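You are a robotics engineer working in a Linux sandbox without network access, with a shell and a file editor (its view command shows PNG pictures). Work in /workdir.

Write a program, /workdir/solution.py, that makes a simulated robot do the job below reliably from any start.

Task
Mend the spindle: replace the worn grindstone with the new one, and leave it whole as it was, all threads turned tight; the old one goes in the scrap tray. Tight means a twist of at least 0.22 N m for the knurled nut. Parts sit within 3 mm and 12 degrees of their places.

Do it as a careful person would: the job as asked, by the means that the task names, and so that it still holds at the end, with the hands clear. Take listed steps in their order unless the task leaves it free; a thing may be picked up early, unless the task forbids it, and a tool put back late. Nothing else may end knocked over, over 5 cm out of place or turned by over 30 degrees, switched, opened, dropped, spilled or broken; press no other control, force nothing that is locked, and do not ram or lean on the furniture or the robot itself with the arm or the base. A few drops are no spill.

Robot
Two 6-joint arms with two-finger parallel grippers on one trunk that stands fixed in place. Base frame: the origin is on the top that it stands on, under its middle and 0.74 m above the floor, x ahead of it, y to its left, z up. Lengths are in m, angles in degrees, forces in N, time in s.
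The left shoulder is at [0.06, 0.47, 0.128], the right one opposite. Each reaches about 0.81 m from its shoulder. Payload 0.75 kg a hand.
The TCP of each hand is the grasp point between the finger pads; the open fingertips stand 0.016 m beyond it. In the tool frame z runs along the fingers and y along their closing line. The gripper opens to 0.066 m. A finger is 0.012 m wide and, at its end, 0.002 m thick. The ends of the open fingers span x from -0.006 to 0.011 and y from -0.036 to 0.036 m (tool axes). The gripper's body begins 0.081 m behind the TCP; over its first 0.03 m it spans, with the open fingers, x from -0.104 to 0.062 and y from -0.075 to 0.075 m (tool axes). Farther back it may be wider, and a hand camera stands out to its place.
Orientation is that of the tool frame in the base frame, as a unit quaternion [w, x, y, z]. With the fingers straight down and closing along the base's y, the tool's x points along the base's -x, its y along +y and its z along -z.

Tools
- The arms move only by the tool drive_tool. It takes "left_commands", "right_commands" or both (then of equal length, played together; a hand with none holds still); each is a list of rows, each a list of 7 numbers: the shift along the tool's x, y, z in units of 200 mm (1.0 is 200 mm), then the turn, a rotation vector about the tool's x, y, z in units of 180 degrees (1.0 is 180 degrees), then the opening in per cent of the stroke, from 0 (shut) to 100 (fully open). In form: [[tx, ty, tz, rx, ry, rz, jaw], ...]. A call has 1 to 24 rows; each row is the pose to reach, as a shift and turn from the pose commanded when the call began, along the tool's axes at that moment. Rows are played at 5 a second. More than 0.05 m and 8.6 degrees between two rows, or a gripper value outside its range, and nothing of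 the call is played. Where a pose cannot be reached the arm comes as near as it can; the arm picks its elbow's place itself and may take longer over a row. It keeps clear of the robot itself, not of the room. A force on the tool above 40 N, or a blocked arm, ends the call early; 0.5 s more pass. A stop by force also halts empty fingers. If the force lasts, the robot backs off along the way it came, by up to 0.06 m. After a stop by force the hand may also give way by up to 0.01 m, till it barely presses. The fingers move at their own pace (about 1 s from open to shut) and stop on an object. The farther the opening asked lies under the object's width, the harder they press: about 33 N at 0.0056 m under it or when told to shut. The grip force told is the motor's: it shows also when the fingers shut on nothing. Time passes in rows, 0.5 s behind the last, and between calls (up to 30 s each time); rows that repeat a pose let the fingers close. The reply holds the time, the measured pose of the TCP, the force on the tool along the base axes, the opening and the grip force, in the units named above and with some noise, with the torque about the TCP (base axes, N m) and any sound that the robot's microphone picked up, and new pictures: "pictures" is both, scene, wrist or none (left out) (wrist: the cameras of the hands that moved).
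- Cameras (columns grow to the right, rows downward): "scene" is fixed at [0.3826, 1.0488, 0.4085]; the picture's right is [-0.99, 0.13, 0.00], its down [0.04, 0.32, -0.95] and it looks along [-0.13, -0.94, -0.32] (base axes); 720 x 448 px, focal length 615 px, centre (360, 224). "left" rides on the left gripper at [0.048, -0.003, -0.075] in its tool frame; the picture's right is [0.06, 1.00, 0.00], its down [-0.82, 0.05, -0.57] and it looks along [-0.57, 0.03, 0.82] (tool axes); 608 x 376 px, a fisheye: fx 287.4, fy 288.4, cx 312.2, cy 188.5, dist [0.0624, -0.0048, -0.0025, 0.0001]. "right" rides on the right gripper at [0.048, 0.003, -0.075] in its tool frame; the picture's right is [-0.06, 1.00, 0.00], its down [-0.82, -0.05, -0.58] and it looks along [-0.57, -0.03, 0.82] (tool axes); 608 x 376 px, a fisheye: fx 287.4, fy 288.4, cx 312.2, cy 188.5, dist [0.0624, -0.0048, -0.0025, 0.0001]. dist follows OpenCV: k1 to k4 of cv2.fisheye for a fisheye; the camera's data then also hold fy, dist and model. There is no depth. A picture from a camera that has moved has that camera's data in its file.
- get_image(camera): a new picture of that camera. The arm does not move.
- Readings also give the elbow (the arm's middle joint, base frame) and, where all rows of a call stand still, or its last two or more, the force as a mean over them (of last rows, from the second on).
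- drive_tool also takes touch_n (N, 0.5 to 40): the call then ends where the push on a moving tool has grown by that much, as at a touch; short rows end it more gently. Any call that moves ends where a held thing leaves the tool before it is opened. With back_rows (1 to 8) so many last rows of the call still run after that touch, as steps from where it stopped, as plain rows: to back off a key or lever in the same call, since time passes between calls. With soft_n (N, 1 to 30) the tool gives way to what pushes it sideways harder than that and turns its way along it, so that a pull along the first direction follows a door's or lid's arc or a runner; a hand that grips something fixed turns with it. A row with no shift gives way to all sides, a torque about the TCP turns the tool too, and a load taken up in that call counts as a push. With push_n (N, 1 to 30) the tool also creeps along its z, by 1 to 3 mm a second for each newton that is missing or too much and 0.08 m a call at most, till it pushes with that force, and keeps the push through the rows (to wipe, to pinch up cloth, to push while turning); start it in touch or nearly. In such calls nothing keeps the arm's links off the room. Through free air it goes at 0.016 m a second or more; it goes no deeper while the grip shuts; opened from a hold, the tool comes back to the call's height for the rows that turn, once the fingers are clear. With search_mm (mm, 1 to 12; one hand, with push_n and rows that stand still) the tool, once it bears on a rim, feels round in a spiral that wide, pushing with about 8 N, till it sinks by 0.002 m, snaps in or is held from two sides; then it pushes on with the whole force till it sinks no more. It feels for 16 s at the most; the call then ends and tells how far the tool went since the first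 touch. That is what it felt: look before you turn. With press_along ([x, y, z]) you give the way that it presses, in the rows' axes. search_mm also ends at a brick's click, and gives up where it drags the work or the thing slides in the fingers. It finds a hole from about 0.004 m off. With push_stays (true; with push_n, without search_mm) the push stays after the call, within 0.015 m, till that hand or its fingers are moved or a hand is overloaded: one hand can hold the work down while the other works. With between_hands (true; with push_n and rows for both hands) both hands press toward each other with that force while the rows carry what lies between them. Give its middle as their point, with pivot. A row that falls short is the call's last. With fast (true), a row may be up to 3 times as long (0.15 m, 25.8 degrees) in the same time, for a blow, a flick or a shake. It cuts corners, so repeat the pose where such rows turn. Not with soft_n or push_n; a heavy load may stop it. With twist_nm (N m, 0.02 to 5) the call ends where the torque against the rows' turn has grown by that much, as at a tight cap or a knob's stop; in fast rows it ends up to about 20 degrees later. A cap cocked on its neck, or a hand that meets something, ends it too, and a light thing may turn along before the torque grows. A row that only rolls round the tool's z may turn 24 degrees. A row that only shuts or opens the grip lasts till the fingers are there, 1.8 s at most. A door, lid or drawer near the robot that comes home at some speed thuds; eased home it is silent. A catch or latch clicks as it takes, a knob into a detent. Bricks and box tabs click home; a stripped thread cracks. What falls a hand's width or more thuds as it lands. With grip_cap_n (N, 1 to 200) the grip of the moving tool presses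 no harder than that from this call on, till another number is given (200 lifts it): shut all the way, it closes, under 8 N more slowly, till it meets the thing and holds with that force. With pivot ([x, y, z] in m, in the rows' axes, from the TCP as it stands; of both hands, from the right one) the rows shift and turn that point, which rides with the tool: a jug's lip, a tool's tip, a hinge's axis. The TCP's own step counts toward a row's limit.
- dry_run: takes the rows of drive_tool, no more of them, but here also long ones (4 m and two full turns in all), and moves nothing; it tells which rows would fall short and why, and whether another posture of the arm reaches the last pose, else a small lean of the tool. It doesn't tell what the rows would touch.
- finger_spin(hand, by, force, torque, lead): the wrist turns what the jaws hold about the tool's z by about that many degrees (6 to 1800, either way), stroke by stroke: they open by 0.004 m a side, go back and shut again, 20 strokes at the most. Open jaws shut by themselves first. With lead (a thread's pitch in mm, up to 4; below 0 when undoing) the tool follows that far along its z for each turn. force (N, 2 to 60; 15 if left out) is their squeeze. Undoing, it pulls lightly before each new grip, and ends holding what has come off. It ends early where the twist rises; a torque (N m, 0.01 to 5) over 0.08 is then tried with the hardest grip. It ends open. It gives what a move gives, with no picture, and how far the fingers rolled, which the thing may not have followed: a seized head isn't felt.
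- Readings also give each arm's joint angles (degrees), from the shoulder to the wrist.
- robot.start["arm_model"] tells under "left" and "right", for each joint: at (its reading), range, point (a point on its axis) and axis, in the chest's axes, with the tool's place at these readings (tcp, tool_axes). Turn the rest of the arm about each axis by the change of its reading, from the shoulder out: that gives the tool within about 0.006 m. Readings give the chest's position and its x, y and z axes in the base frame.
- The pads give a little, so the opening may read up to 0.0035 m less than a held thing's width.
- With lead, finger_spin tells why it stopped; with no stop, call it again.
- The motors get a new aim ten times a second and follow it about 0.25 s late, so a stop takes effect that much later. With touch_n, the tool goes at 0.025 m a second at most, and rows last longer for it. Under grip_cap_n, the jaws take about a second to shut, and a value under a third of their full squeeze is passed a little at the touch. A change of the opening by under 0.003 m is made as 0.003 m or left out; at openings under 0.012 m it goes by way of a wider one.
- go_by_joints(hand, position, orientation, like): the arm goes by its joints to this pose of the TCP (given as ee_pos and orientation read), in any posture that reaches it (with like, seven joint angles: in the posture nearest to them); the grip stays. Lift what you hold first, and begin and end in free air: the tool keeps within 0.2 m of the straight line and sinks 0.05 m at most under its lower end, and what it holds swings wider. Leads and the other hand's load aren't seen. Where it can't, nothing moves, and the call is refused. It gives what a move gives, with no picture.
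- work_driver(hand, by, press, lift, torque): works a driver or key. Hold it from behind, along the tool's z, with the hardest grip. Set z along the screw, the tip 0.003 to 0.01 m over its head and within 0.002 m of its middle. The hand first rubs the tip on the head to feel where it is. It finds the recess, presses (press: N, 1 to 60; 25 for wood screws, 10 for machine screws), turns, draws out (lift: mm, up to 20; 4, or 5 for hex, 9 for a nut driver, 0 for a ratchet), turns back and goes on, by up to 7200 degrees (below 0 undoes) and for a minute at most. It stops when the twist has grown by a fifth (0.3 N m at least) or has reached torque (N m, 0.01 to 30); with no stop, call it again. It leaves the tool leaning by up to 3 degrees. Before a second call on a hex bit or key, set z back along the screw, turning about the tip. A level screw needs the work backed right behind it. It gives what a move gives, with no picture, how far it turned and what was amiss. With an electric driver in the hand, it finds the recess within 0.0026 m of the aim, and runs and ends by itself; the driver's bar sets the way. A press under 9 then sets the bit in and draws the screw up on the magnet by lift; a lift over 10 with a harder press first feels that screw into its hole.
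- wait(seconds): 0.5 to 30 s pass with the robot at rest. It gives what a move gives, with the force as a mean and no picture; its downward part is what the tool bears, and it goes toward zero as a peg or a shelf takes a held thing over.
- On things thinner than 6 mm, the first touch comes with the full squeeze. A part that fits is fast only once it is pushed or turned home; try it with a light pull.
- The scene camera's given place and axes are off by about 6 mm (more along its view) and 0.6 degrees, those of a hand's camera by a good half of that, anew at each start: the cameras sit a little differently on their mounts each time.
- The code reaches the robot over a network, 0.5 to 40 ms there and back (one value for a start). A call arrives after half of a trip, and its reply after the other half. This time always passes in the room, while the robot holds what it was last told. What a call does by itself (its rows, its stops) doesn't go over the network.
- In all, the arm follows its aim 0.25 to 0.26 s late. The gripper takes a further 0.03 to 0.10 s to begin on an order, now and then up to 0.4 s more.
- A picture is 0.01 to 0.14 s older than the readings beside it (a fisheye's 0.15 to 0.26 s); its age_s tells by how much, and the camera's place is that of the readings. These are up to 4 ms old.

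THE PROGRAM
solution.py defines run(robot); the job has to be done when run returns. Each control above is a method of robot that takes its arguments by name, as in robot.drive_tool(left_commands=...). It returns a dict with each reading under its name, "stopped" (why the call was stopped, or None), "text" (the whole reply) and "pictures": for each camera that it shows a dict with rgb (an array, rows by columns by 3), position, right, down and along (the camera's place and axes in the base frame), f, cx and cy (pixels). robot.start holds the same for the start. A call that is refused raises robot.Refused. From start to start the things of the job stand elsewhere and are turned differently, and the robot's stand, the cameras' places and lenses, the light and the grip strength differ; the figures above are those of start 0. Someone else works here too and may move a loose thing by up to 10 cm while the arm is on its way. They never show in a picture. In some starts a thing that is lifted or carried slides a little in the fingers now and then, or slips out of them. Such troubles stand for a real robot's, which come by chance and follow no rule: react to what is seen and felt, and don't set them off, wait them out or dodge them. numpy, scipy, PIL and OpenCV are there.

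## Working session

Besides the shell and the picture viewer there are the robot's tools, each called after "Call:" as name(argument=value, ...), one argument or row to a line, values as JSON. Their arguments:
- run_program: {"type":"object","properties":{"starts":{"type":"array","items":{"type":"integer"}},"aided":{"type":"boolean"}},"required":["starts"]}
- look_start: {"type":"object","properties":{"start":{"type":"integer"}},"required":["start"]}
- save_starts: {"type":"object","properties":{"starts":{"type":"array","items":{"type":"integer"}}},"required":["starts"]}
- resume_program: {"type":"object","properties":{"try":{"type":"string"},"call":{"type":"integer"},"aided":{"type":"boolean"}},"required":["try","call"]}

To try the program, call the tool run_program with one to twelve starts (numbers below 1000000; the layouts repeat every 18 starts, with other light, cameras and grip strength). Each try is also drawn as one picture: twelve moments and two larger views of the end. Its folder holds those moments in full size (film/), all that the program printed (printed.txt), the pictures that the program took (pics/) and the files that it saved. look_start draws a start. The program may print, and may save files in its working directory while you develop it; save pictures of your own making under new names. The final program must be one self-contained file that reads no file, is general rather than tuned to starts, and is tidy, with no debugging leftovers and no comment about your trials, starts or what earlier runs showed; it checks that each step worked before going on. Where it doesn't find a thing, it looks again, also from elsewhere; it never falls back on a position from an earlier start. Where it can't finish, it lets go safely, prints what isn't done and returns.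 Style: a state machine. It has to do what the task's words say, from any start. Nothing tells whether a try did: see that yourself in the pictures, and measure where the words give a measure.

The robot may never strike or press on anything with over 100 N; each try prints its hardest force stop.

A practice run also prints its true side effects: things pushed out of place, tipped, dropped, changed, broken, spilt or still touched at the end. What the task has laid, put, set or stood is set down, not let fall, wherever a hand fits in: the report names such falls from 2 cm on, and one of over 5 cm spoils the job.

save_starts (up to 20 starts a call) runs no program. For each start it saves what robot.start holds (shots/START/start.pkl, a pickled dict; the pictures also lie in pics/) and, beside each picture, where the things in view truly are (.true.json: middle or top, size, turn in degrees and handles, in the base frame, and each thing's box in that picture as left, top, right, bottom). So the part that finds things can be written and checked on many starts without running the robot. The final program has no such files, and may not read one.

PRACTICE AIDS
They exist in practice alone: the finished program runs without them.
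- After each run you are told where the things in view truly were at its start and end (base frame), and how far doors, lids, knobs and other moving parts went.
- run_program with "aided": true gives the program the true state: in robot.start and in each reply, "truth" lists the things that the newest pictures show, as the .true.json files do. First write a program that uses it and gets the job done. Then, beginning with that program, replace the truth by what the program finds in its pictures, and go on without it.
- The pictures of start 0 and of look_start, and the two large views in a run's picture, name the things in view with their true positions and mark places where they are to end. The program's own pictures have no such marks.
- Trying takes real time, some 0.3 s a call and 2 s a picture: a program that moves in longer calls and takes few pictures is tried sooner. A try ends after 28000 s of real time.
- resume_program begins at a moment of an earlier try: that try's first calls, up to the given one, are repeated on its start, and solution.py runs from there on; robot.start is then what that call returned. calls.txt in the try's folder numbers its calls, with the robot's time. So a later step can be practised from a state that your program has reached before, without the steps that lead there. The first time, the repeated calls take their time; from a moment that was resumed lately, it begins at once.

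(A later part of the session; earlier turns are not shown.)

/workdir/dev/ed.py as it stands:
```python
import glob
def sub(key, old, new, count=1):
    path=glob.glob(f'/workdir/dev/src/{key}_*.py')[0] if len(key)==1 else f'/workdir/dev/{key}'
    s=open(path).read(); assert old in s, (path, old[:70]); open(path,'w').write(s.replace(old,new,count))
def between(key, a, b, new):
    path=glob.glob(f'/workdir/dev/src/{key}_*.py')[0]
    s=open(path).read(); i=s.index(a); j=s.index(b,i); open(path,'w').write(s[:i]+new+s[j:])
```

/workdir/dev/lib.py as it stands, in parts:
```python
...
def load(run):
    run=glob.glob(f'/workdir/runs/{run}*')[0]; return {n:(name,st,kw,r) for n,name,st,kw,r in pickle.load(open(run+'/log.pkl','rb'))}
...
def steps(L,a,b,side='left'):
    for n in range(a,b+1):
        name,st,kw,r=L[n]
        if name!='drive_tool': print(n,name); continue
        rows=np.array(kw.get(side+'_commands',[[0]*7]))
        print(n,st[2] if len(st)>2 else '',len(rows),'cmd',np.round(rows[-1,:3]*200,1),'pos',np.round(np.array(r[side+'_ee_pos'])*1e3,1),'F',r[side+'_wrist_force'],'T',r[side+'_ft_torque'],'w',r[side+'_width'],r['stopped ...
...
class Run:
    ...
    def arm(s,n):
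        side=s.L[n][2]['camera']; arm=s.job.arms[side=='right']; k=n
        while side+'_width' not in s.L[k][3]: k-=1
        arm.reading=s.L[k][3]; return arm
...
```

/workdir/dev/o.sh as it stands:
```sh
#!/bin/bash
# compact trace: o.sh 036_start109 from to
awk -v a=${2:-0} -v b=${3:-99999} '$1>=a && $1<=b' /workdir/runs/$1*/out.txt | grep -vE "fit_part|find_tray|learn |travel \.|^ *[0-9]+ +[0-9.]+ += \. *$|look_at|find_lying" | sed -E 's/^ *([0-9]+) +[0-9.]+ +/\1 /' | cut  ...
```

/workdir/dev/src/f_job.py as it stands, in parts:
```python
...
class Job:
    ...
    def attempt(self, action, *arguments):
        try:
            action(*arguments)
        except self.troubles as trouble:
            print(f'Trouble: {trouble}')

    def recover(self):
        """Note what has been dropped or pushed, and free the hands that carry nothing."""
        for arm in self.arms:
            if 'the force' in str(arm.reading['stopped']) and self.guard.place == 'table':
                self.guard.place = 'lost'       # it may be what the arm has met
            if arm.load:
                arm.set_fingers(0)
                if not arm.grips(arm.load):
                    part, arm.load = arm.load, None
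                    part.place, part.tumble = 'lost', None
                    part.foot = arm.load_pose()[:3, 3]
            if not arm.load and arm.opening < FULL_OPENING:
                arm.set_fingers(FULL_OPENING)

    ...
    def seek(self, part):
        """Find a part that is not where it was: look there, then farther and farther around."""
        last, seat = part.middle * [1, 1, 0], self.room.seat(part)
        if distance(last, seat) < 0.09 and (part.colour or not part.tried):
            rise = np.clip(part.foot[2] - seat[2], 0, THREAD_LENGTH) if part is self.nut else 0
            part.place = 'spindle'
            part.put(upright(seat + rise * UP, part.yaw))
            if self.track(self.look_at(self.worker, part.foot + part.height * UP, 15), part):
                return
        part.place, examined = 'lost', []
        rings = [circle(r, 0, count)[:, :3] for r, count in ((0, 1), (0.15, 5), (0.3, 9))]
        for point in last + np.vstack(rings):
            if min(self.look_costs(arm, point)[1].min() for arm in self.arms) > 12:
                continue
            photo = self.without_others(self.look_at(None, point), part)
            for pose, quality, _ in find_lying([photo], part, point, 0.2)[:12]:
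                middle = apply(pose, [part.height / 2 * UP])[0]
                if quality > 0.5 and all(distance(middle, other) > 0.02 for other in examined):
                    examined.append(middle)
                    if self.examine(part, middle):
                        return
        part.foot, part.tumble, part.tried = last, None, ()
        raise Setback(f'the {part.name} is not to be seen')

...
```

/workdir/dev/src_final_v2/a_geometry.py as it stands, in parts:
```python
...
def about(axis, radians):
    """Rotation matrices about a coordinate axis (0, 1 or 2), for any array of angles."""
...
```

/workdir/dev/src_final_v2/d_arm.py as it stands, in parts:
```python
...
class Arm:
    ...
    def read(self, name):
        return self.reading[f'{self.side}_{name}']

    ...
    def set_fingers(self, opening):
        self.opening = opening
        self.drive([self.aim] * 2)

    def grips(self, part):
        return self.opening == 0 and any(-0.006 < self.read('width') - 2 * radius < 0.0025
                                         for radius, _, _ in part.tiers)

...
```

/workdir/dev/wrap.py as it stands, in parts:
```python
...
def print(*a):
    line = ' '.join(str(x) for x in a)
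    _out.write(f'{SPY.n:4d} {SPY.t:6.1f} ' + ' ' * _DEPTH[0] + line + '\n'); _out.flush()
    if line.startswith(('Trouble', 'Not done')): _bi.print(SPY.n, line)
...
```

```bash
cd /workdir && dev/o.sh 062_start304 155 205 200; python3 dev/t_anom.py '06[12]' 2>&1 | cut -c1-200
```

```text
158 turn_nut 160 440 = False foot (250.3,180.6,113.1) F [3.0, -3.1, 4.4] w 0.0329 err(3.3,4.6,3.1) tilt 0 yaw -64.0
161 comes_up left 12 = True F [-0.1, 4.4, -4.1, -3.6, -4.6]
162 ** stopped: stopped in row 3 (left hand): the held thing left the tool; the commanded pose is now the measured one heard: None
162 Trouble while trying to unscrew the nut: the left arm did not get there: stopped in row 3 (left hand): the held thing left the tool; the commanded pose is now the measured one
162 recover 
164 nut_off 
164 seek nut
164 put nut (252.1,180.5,110.0)@80 = None tilt 0 to 0 mid (252.1,180.5,117.0) true (247.0,177.0,117.0) tilt 0
167 track . nut = True (251.6,181.4,109.4) err(4.6,4.4,-0.6) tilt 0 yaw -61.0
167 unscrew 
167 take_hold left nut (252.0,183.8,129.4) y80/l-0 0.048
169 stray_red . . guard = 3.585e-05 (241.2,358.7,0.0) err(5.2,2.7,0.0) tilt 0 yaw -135.0
170 track . nut = True (250.9,181.5,111.2) err(3.9,4.5,1.2) tilt 0 yaw -61.0
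176 settle left (251.3,183.9,147.2) y80/l-0 = None miss (0.2,0.8,1.5) 0.5deg
177 track . nut = True (251.2,181.2,111.8) err(4.2,4.2,1.8) tilt 0 yaw -61.0
182 lower left (251.6,183.7,131.8) y80/l-0 5 = False miss (0.1,-0.4,-0.8) F [0.0, 1.0, 1.4]
184 check_hold left nut = . hold (1.8,0.2,18.8) w 0.0326 tip 0.0 err(3.6,4.5,1.8) tilt 0 yaw -60.0
184 = True w 0.0326 hold (1.8,0.2,18.8)
186 comes_up left 12 = True F [1.4, 7.5, -1.8, -4.0]
187 take nut table
187 = left 
187 park left spindle
187 choose_spot left spindle = (200.0,40.0,0.0)@-120 
190 check_hold left nut = . hold (1.4,0.0,19.1) w 0.0326 tip 0.6 err(1.6,1.5,3.5) tilt 1 yaw 101.0
190 set_down left (200.0,40.0,0.0)@-120
199 lower left (199.2,38.9,-1.9) y-120/l-0 5 = True miss (0.2,-1.5,24.2) F [-1.6, 2.6, 4.3]
199 put nut (200.3,38.4,3.2)@-120 = None tilt 0 to 96 mid (200.3,38.4,10.2) true (199.0,37.0,7.0) tilt 0
201 let_go left table = None 
201 flange_off 
201 take flange table
201 choose_grip flange table = (left, 0.036, (253.4,178.4,109.0) y-60/l-0) 
201 take_hold left flange (253.4,178.4,109.0) y-60/l-0 0.036
204 stray_red . . guard = 3.741e-05 (241.2,358.7,0.0) err(5.2,2.7,0.0) tilt 0 yaw -135.0
205 track . flange = True (251.1,181.0,88.6) err(4.1,4.0,2.6) tilt 0 yaw -135.0
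spindle err      n  24 med 4.35 p90 7.45 | 8.78@061_287 8.71@062_305 7.85@061_276 6.51@061_275 5.94@061_285
spots (neg)      n  24 med -586.00 p90 -553.10 | -513@061_270 -535@062_295 -551@062_300 -558@062_296 -562@061_287
leaflet none     n  24 med 0.00 p90 0.00 | 0@062_305 0@062_304 0@062_302 0@062_301 0@062_300
one arm gauged   n  24 med 0.00 p90 0.00 | 0@062_305 0@062_304 0@062_302 0@062_301 0@062_300
settle xy        n 303 med 0.45 p90 0.76 | 1.8@062_298:309 1.03@062_299:359 1.03@062_289:254 1.02@062_301:384 1.02@062_291:342
tip guard        n  94 med 0.90 p90 1.30 | 1.9@061_285:538 1.8@062_292:559 1.8@062_289:524 1.7@061_281:524 1.6@061_274:552
put xy guard     n  22 med 4.17 p90 8.44 | 13.4@062_305:64 13.2@061_287:63 8.5@062_295:57 7.86@061_276:54 7.3@061_275:57
put z guard      n  22 med 0.55 p90 3.19 | 3.9@061_285:57 3.3@061_273:58 3.2@062_291:61 3.1@061_274:70 2.7@062_289:54
tip nut          n  94 med 0.00 p90 0.80 | 1.4@062_299:149 1.3@062_289:155 1.3@061_287:176 1.2@061_273:214 1.2@061_270:163
put xy nut       n  25 med 4.56 p90 8.50 | 15.5@061_287:186 12.3@062_305:180 8.56@062_300:168 8.42@061_276:230 6.94@061_273:224
put z nut        n  25 med 3.20 p90 5.24 | 6.6@061_285:202 5.9@061_281:166 5.4@061_275:167 5@062_296:165 4.8@061_274:211
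tip flange       n  92 med 0.05 p90 0.90 | 1.7@062_289:193 1.2@062_299:178 1.2@062_291:314 1.2@061_281:189 1@062_305:360
put xy flange    n  44 med 4.93 p90 7.17 | 16.7@061_287:223 15.6@062_305:215 7.58@062_305:376 7.4@061_276:424 7.32@061_276:258
put z flange     n  44 med 3.50 p90 5.75 | 9.8@062_296:193 7.6@061_285:229 6.3@061_281:349 6.1@061_275:195 5.9@062_299:188
tip worn         n  60 med 0.00 p90 1.20 | 2@062_291:356 1.7@062_301:264 1.3@062_305:241 1.3@061_281:224 1.2@062_299:209
put xy worn      n  28 med 4.15 p90 9.64 | 208@062_289:226 12.7@061_287:256 12.1@062_305:252 8.6@061_275:229 6.74@061_274:277
put z worn       n  28 med 3.05 p90 7.29 | 60.5@062_289:226 7.5@062_296:224 7.5@061_285:261 7.2@061_275:229 6.6@061_281:233
tip new          n  66 med 0.60 p90 1.50 | 2.8@061_271:260 2.2@062_304:283 2.1@061_275:253 1.9@062_295:263 1.7@061_287:281
put xy new       n  32 med 4.38 p90 6.99 | 8.46@062_305:335 7.44@061_287:333 7.36@061_276:376 7.01@062_295:286 6.89@062_302:324
put z new        n  32 med 2.55 p90 5.10 | 8.4@062_296:259 6.2@062_291:398 5.8@061_281:314 5.2@061_275:263 4.2@061_285:345
wring (neg)      n  36 med -0.40 p90 -0.27 | -0.22@062_301:574 -0.25@062_289:490 -0.259@062_299:473 -0.261@061_270:442 -0.272@061_281:486
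wring            n  36 med 0.40 p90 0.46 | 0.496@062_291:669 0.474@062_304:491 0.47@061_272:431 0.469@061_285:515 0.451@062_295:447
n feel_for_hole  n  24 med 0.00 p90 0.00 | 0@062_305 0@062_304 0@062_302 0@062_301 0@062_300
n slide_on       n  24 med 4.00 p90 4.00 | 4@062_305 4@062_304 4@062_302 4@062_301 4@062_300
n take_hold      n  24 med 9.00 p90 10.00 | 10@062_304 10@062_302 10@062_301 10@062_289 10@061_287
n seek           n  24 med 0.00 p90 1.70 | 6@061_283 2@062_298 2@062_289 1@062_304 1@062_302
n examine        n  24 med 0.00 p90 1.00 | 17@061_283 1@062_302 1@062_298 1@062_289 1@061_287
n face_guard     n  24 med 2.00 p90 2.00 | 2@062_305 2@062_304 2@062_302 2@062_301 2@062_300
n recover        n  24 med 1.00 p90 3.70 | 7@061_283 5@062_298 4@062_289 3@062_301 3@062_299
n park           n  24 med 4.00 p90 4.00 | 4@062_305 4@062_304 4@062_302 4@062_301 4@062_299
n turn_nut       n  24 med 16.00 p90 30.40 | 39@062_291 33@061_276 31@061_273 29@062_292 29@061_285
n wring          n  24 med 1.00 p90 3.00 | 3@062_301 3@062_299 3@062_289 3@061_281 2@062_298
n survey         n  24 med 1.00 p90 1.00 | 1@062_305 1@062_304 1@062_302 1@062_301 1@062_300
n gauge          n  24 med 1.00 p90 1.00 | 1@062_305 1@062_304 1@062_302 1@062_301 1@062_300
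n press          n  24 med 1.00 p90 1.00 | 1@062_305 1@062_304 1@062_302 1@062_301 1@062_300
```

```bash
cd /workdir && grep -E "^ *(21[1-9]|2[2-4][0-9]|25[0-2]) " runs/062_start298/out.txt | cut -c1-200 | head -70; python3 - <<'E'
exec(open('/workdir/dev/lib.py').read())
L=load('062_start298')
steps(L,211,217,'left')
for n in (237,238,239):
    name,st,kw,r=L[n]; print(n,name,st[:6]); print(r.get('text','')[:900]); print(r.get('left_joint angles'))
E
grep -c "out of reach" runs/0[4-6]*/out.txt | grep -v ":0"
```

```text
 211  279.2      fit_part . worn stone (248.1,180.3,62.8)@-60 . = ((248.1,180.0,63.9)@-60, 0.5772) 
 211  279.2      fit_part . worn stone (248.1,180.3,56.8)@-60 . = ((247.5,178.9,57.1)@-60, 0.2869) 
 211  279.2      fit_part . worn stone (248.1,180.3,50.8)@-60 . = ((248.0,180.8,51.3)@-60, 0.1683) 
 211  279.2      fit_part . worn stone (248.1,180.0,63.9)@-60 . = ((247.8,180.2,64.2)@-60, 0.6057) 
 211  279.2     check_hold left worn stone = . hold (0.7,0.3,22.1) w 0.0568 tip 0.0 err(1.1,3.0,2.9) tilt 0 yaw -135.0
 211  279.2    = True w 0.0568 hold (0.7,0.3,22.1)
 212  282.6    ** stopped: stopped in row 7 (left hand): the held thing left the tool; the commanded pose is now the measured one heard: None
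 212  282.6 Trouble while trying to put the worn stone in the scrap tray: the left arm did not get there: stopped in row 7 (left hand): the held thing left the tool; the commanded pose is now the meas
 212  282.6 recover 
 213  283.5  ** stopped: stopped in row 1 (left hand): the held thing left the tool; the commanded pose is now the measured one heard: None
 213  283.5 Trouble: the left arm did not get there: stopped in row 1 (left hand): the held thing left the tool; the commanded pose is now the measured one
 213  283.5 worn_out 
 213  283.5  bring worn stone tray
 213  283.5   take worn stone tray
 213  283.5   = left 
 213  283.5   lay_in_tray left
 214  288.9    travel . left (452.9,398.6,54.0) y-10/l5 = None miss (0.0,-1.2,-2.6)
 215  288.9     fit_part . worn stone (450.3,397.9,29.5)@-10 . = ((452.3,398.7,29.9)@-10, 0.01195) 
 215  288.9     fit_part . worn stone (450.3,397.9,23.5)@-10 . = ((451.5,398.7,24.7)@-10, 0.006662) 
 215  288.9     fit_part . worn stone (450.3,397.9,17.5)@-10 . = ((449.7,395.4,18.1)@-10, 0.01433) 
 215  288.9     fit_part . worn stone (452.3,398.7,29.9)@-10 . = ((452.6,399.4,29.6)@-10, 0.0101) 
 215  288.9 Trouble while trying to put the worn stone in the scrap tray: the worn stone does not sit well in the hand
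 215  288.9 recover 
 217  291.8 worn_out 
 217  291.8  bring worn stone tray
 217  291.8   take worn stone tray
 217  291.8    seek worn stone
 217  291.8     look_at None (450.1,398.0,0.0)
 219  294.6      travel . left (473.7,393.8,182.8) y-10/l20 = None miss (-1.5,0.7,4.0)
 220  294.6     = . 
 220  294.6     find_lying [..] worn stone (450.1,398.0,0.0) 0.2 = [..] [t47 (457.8,441.3,20.2) q0.31 w-15] [t24 (452.2,444.3,0.8) q0.29 w-19] [t20 (463.8,444.1,5.4) q0.28 w-21]
 220  294.6     look_at None (600.1,398.0,0.0)
 221  299.5      travel . left (600.1,422.0,182.8) y90/l20 = None miss (0.4,0.8,-2.1)
 222  299.5     = . 
 222  299.5     find_lying [..] worn stone (600.1,398.0,0.0) 0.2 = [..] [t9 (506.2,404.1,7.2) q0.37 w-5] [t21 (507.1,412.3,9.3) q0.33 w-9] [t25 (501.2,411.4,1.3) q0.31 w-10]
 222  299.5     look_at None (496.4,540.7,0.0)
 223  303.2      travel . left (496.4,564.6,182.8) y90/l20 = None miss (-0.1,-0.2,-7.3)
 224  303.2     = . 
 224  303.2     find_lying [..] worn stone (496.4,540.7,0.0) 0.2 = [..] [t16 (466.0,451.1,5.3) q0.33 w5] [t23 (454.6,452.4,15.4) q0.36 w4] [t5 (455.2,453.7,12.0) q0.35 w3]
 224  303.2     look_at None (328.7,486.2,0.0)
 225  306.8      travel . left (328.7,510.2,182.8) y90/l20 = None miss (-0.8,-1.5,4.2)
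 226  306.8     = . 
 226  306.8     find_lying [..] worn stone (328.7,486.2,0.0) 0.2 = [..] [t38 (481.5,414.9,20.1) q0.38 w-3] [t41 (492.8,411.6,14.8) q0.35 w-7] [t14 (485.4,412.4,16.3) q0.28 w-17]
 226  306.8     look_at None (328.7,309.8,0.0)
 227  310.6      travel . left (328.7,333.8,182.8) y90/l20 = None miss (-0.0,2.0,2.0)
 228  310.6     = . 
 228  310.6     find_lying [..] worn stone (328.7,309.8,0.0) 0.2 = [..] [t50 (238.1,214.4,22.5) q0.15 w7] [t5 (226.2,210.2,3.3) q0.34 w4] [t45 (232.8,201.4,26.8) q0.27 w2]
 228  310.6     look_at None (496.4,255.4,0.0)
 229  314.2      travel . left (496.4,279.3,182.8) y90/l20 = None miss (-0.3,-0.4,-0.3)
 230  314.2     = . 
 230  314.2     find_lying [..] worn stone (496.4,255.4,0.0) 0.2 = [..] [t48 (331.6,194.8,33.4) q0.45 w9] [t54 (326.2,178.2,17.6) q0.33 w-12] [t46 (309.3,195.5,5.1) q0.32 w-13]
 230  314.2     look_at None (750.1,398.0,0.0)
 231  318.5      travel . left (702.1,425.7,175.9) y150/l30 = None miss (3.2,0.8,-4.7)
 232  318.5     = . 
 232  318.5     find_lying [..] worn stone (750.1,398.0,0.0) 0.2 = [..] [t13 (816.1,563.6,13.1) q0.17 w-34] [t44 (871.1,520.1,26.6) q0.17 w-41] [t46 (821.7,573.3,22.8) q0.17 w-41]
 232  318.5     look_at None (679.9,590.8,0.0)
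 233  322.2      travel . left (656.3,595.0,182.8) y170/l20 = None miss (0.5,0.1,-8.7)
 234  322.2     = . 
 234  322.2     find_lying [..] worn stone (679.9,590.8,0.0) 0.2 = [..] [t40 (678.1,746.6,22.7) q0.24 w-1] [t41 (672.8,756.3,19.2) q0.24 w-13] [t29 (672.0,753.8,13.8) q0.21 w-14]
 234  322.2     look_at None (502.1,693.5,0.0)
 235  326.0      travel . left (478.5,697.6,182.8) y170/l20 = None miss (-5.7,-4.4,-3.8)
 236  326.0     = . 
 236  326.0     find_lying [..] worn stone (502.1,693.5,0.0) 0.2 = [..] [t43 (568.6,859.5,7.0) q0.31 w-15] [t27 (565.8,845.8,10.3) q0.29 w-19] [t47 (564.4,839.4,18.8) q0.29 w-20]
 236  326.0     look_at None (300.1,657.8,0.0)
 237  329.5      travel . left (276.4,662.0,182.8) y170/l20 = None miss (0.2,1.4,2.6)
 238  329.5     = . 
 238  329.5     find_lying [..] worn stone (300.1,657.8,0.0) 0.2 = [..] [t50 (144.3,589.4,21.4) q0.42 w4] [t50 (299.3,817.9,18.7) q0.15 w-7] [t20 (286.4,826.9,10.8) q0.18 w-12]
 238  329.5     look_at None (168.1,500.6,0.0)
 239  332.2 Trouble while trying to put the worn stone in the scrap tray: the left arm did not get there: out of reach
 239  332.2 recover 
211 get_image
212 move 7 cmd [  4.3  -0.8 -77.7] pos [248.9 174.  150.9] F [1.1, -2.2, 1.1] T [0.1, 0.12, -0.01] w 0.0 stopped in row 7 (left hand): the held thing left the tool; the commanded pose is now the measured one
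213 recover 2 cmd [-0.  0.  0.] pos [248.9 174.  150.9] F [1.6, -1.0, -0.3] T [-0.03, 0.06, 0.04] w 0.0 stopped in row 1 (left hand): the held thing left the tool; the commanded pose is now the measured one
214 travel 24 cmd [ 79.  288.8 112.2] pos [454.9 394.1  47.9] F [1.0, -0.6, 2.9] T [0.07, 0.18, -0.04] w 0.0 
215 get_image
216 recover 2 cmd [0. 0. 0.] pos [454.7 394.2  47.6] F [1.9, -0.1, 2.4] T [0.08, 0.16, -0.01] w 0.0 
217 recover 2 cmd [0. 0. 0.] pos [454.6 393.9  47.2] F [1.3, -0.7, 2.2] T [0.06, 0.12, -0.01] w 0.0655 
237 drive_tool ['drive', 'follow', 'travel', 'go', 'look_at', 'seek']
t: 329.5
left_ee_pos: [0.2803, 0.6647, 0.1845]
left_orientation: [0.011, 0.981, -0.085, 0.174]
left_wrist_force: [3.8, 3.6, 1.9]
left_mean force: [2.86, 3.37, 0.96]
left_ft_torque: [0.14, -0.03, 0.03]
left_width: 0.0655
left_gripper_force: 0.0
left_joint angles: [-53.4, -18.5, 0.0, 119.9, 18.9, 69.9, 111.4]
left_elbow: [0.037, 0.4389, 0.431]
right_ee_pos: [0.2968, -0.416, 0.3286]
right_orientation: [0.004, 0.017, 1.0, 0.015]
right_wrist_force: [0.6, -0.2, 0.5]
right_mean force: [-0.01, -0.19, -0.08]
right_ft_torque: [-0.02, 0.0, 0.0]
right_width: 0.0659
right_gripper_force: 0.0
right_joint angles: [11.5, -19.5, 0.0, 90.5, 1.6, 108.1, 14.0]
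right_elbow: [0.0169, -0.4792, 0.431]
left joints allow a turn about the tool's z of: [280.0, -60.0]
chest position: [0.0, 0.0001, 0.128]
chest axes: [[1.0, 0.0, 0.0], [0.0, 1.0, 0.0], [0.0, 0.0, 1.0]]
[-53.4, -18.5, 0.0, 119.9, 18.9, 69.9, 111.4]
238 get_image ['picture', 'photo', 'look_at', 'seek', 'seek_lost', 'take']
taken
None
239 drive_tool ['drive', 'follow', 'travel', 'go', 'look_at', 'seek']
t: 332.2
left_ee_pos: [0.1947, 0.6001, 0.2314]
left_orientation: [0.023, 0.977, -0.12, 0.176]
left_wrist_force: [2.5, 1.8, 2.0]
left_ft_torque: [0.17, -0.01, 0.04]
left_width: 0.0655
left_gripper_force: 0.0
left_joint angles: [-65.5, -38.0, 0.0, 124.7, 20.1, 89.6, 100.9]
left_elbow: [0.0029, 0.3451, 0.4011]
left hand out of reach, approached as far as the arm can: row 4 (row 4: the arm would meet the robot's body; short by 0.011 m and 0.0 degrees)
right_ee_pos: [0.2968, -0.416, 0.3286]
right_orientation: [0.004, 0.017, 1.0, 0.015]
right_wrist_force: [0.6, 1.0, 0.0]
right_ft_torque: [-0.02, 0.0, 0.03]
right_width: 0.0659
right_gripper_force: 0.0
right_joint angles: [11.5, -19.5, 0.0, 90.5, 1.6, 108.1, 14.0]
right_elbow: [0.0169, -0.4792, 0.431]
left joints allow a turn about the tool's z of: [270.0, -70.0]
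chest position: [0.0, 0.0001, 0.128]
chest axes: [[1.0, 0.0, 0.0], [0.0, 1.0, 0.0],
[-65.5, -38.0, 0.0, 124.7, 20.1, 89.6, 100.9]
runs/044_start178/out.txt:1
runs/044_start181/out.txt:1
runs/058_start1014/out.txt:5
runs/062_start298/out.txt:1
```

```bash
cd /workdir && python3 - <<'E'
import sys; sys.path.insert(0,'dev')
from ed import *
sub('f',"""            if arm.load:
                arm.set_fingers(0)
                if not arm.grips(arm.load):
""","""            if arm.load:
                self.attempt(arm.set_fingers, 0)
                if not arm.grips(arm.load):
""")
sub('f',"""        for point in last + np.vstack(rings):
""","""        for point in last + np.vstack(rings) @ about(2, self.setbacks[self.state]):
""")
sub('f',"""        \"\"\"Find a part that is not where it was: look there, then farther and farther around.\"\"\"
""","""        \"\"\"Find a part that is not where it was: look there, then farther and farther around.

        After each setback the places around are other ones.\"\"\"
""")
E
dev/build.sh dev; head -60 dev/t_mc.py; head -12 dev/t_wide.py dev/t_new.py dev/t_start.py dev/t_plan.py
```

```text
2282 solution.py
"""how often does a dropped part lie where no grip exists?"""
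from lib import *
import time
rng=np.random.default_rng(1)
runs={}
for d in sorted(glob.glob('/workdir/runs/049_start*')+glob.glob('/workdir/runs/050_start*')):
    runs.setdefault(int(d[-3:])%18,d.split('/')[-1])
cases=[]
def main(which,count):
  tot=[0,0]
  for lay,name in sorted(runs.items()):
    R=Run(name,{'guard':'nut_off','new':'new_in'}.get(which,'worn_out')); j=R.job; room=j.room; p=getattr(j,which); spot=p.foot.copy(); bad=0; n=0
    if which=='worn': spot=room.tray[:3,3]
    for a in j.arms: a.load=None
    while n<count:
        s=np.clip(rng.uniform(-.5,1.3),0,1); at=(room.spindle[:3,3]*(1-s)+spot*s)*[1,1,0]
        a=rng.uniform(0,360)
        if which=='guard':
            r=rng.uniform(.05,.15) if s<.3 else rng.uniform(.04,.1); h=a+rng.normal(0,50); tilt=rng.choice([80,90])
        else:
            r=rng.exponential(.05)+.01; h=rng.uniform(0,360); tilt=rng.choice({'nut':[0,90,180,180],'flange':[0,0,180,150]}.get(which,[0,0,0,90]))
        mid=at+r*np.array([np.cos(np.radians(a)),np.sin(np.radians(a)),0])
        pose=upright(mid)@p.grounded(tipped(np.zeros(3),h,tilt)@upright(-p.height/2*UP))
        pts=apply(pose,np.r_[p.hull(),p.hull()*[1,1,.5]])
        loc=apply(inverse(room.spindle),pts); on=(abs(loc[:,:2])<PLATE_HALF).all(axis=1)
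        if on.mean()>.6: pose=raised(pose,PLATE_TOP); pts=pts+PLATE_TOP*UP
        if room.gaps(pts,[p]).min()<0.0005: continue
        p.put(pose); p.place='table'; p.tried=(); n+=1
        try: j.choose_grip(p,'spindle' if which!='worn' else 'tray')
        except Setback: bad+=1; cases.append((name,which,pose,False))
        else: cases.append((name,which,pose,True))
    print(lay,f'{bad}/{n}',end=' | ',flush=True); tot[0]+=bad; tot[1]+=n
  print(which,tot)
if __name__=='__main__':
    main(sys.argv[1],int(sys.argv[2])); pickle.dump(cases,open(f'/tmp/mc_{sys.argv[1]}.pkl','wb'))
==> dev/t_wide.py <==
import sys,time; sys.path.insert(0,'/workdir/dev')
from lib import *
R=Run('044_start181','flange_on'); job=R.job; part=job.flange
for ns,point in (((331,333),[.2598,.1904,.0114]),((371,373),[.2645,.1878,.0272]),((337,339),[.1543,.1995,.0143]),((350,352),[.373,.339,.006]),((411,414),[-.0094,-.0838,.024])):
    photos=[R.P(n) for n in ns]
    t=time.time(); fits=find_lying(photos,part,np.r_[point[:2],0],0.05)
    desc=lambda f:(round(tilt_of(f[0])),round(heading(f[0][:3,2])),np.round(apply(f[0],[part.height/2*UP])[0]*1e3),round(f[1],2),round(f[2]))
    print(ns,'first',[desc(f) for f in fits[:2]],round(time.time()-t,1))
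    if not fits: continue
    for src,c in (('best',apply(fits[0][0],[part.height/2*UP])[0]),('point',np.array(point))):
        t=time.time()
        gs=[upright(c)@p@upright(-part.height/2*UP) for tilt in (75,105) for p in tipped(np.zeros(3),np.arange(0,360,30),tilt)]

==> dev/t_new.py <==
from lib import *
import time
for d in sorted(glob.glob('/workdir/runs/04[678]_start*')):
    R=Run(d.split('/')[-1]); j=R.job
    ns=[n for n,(name,st,kw,r) in R.L.items() if name=='get_image' and 'survey' in st][-10:]
    t=[t for n in ns for t in R.L[n][3].get('truth',[]) if t['name']=='new grindstone' and 'centre' in t][-1]
    c=np.array(t['centre']); before=j.new.foot.copy()
    photos=[R.P(n) for n in ns if R.arm(n) in j.gauged]; t0=time.time()
    ok=any(j.spot(p,j.new,j.new.foot,0.06) for p in sorted(photos,key=lambda p:distance(p.pose[:3,3],j.new.foot)))
    print(R.name,len(j.gauged),f'{distance(before,c)*1e3:.1f} -> {distance(j.new.foot,c)*1e3:.1f}',ok,f'z {j.new.foot[2]*1e3:.1f} {time.time()-t0:.1f}s')

==> dev/t_start.py <==
"""the survey's ways from all kinds of start poses, with an ideal arm"""
from lib import *
import lib
st=pickle.load(open('/workdir/runs/044_start175/start.pkl','rb'))
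rng=np.random.default_rng(0); low=[9]
def drive(arm,aims,**o):
    P=pose_of(arm.shoulder,np.asarray(aims)); low[0]=min(low[0],P[:,2,3].min())
    arm.aim=np.asarray(aims)[-1]; arm.reading=dict(arm.reading); arm.reading[arm.side+'_ee_pos']=P[-1,:3,3]
    arm.reading[arm.side+'_orientation']=np.roll(Rotation.from_matrix(P[-1,:3,:3]).as_quat(),1); return False
Arm.drive=drive
class F:
    Refused=KeyError

==> dev/t_plan.py <==
"""offline planning check with true layouts"""
from lib import *
from t_cal import Fake
import time
def layout(s):
    T={}
    for f in glob.glob(f'/workdir/shots/{s}/pics/*.true.json'):
        for t in json.load(open(f))['things']:
            if 'centre' in t: T[t['name']]=t
    D=pickle.load(open('/tmp/surv.pkl','rb'))
    if s in D: T={**D[s][2],**T}
    return T
```

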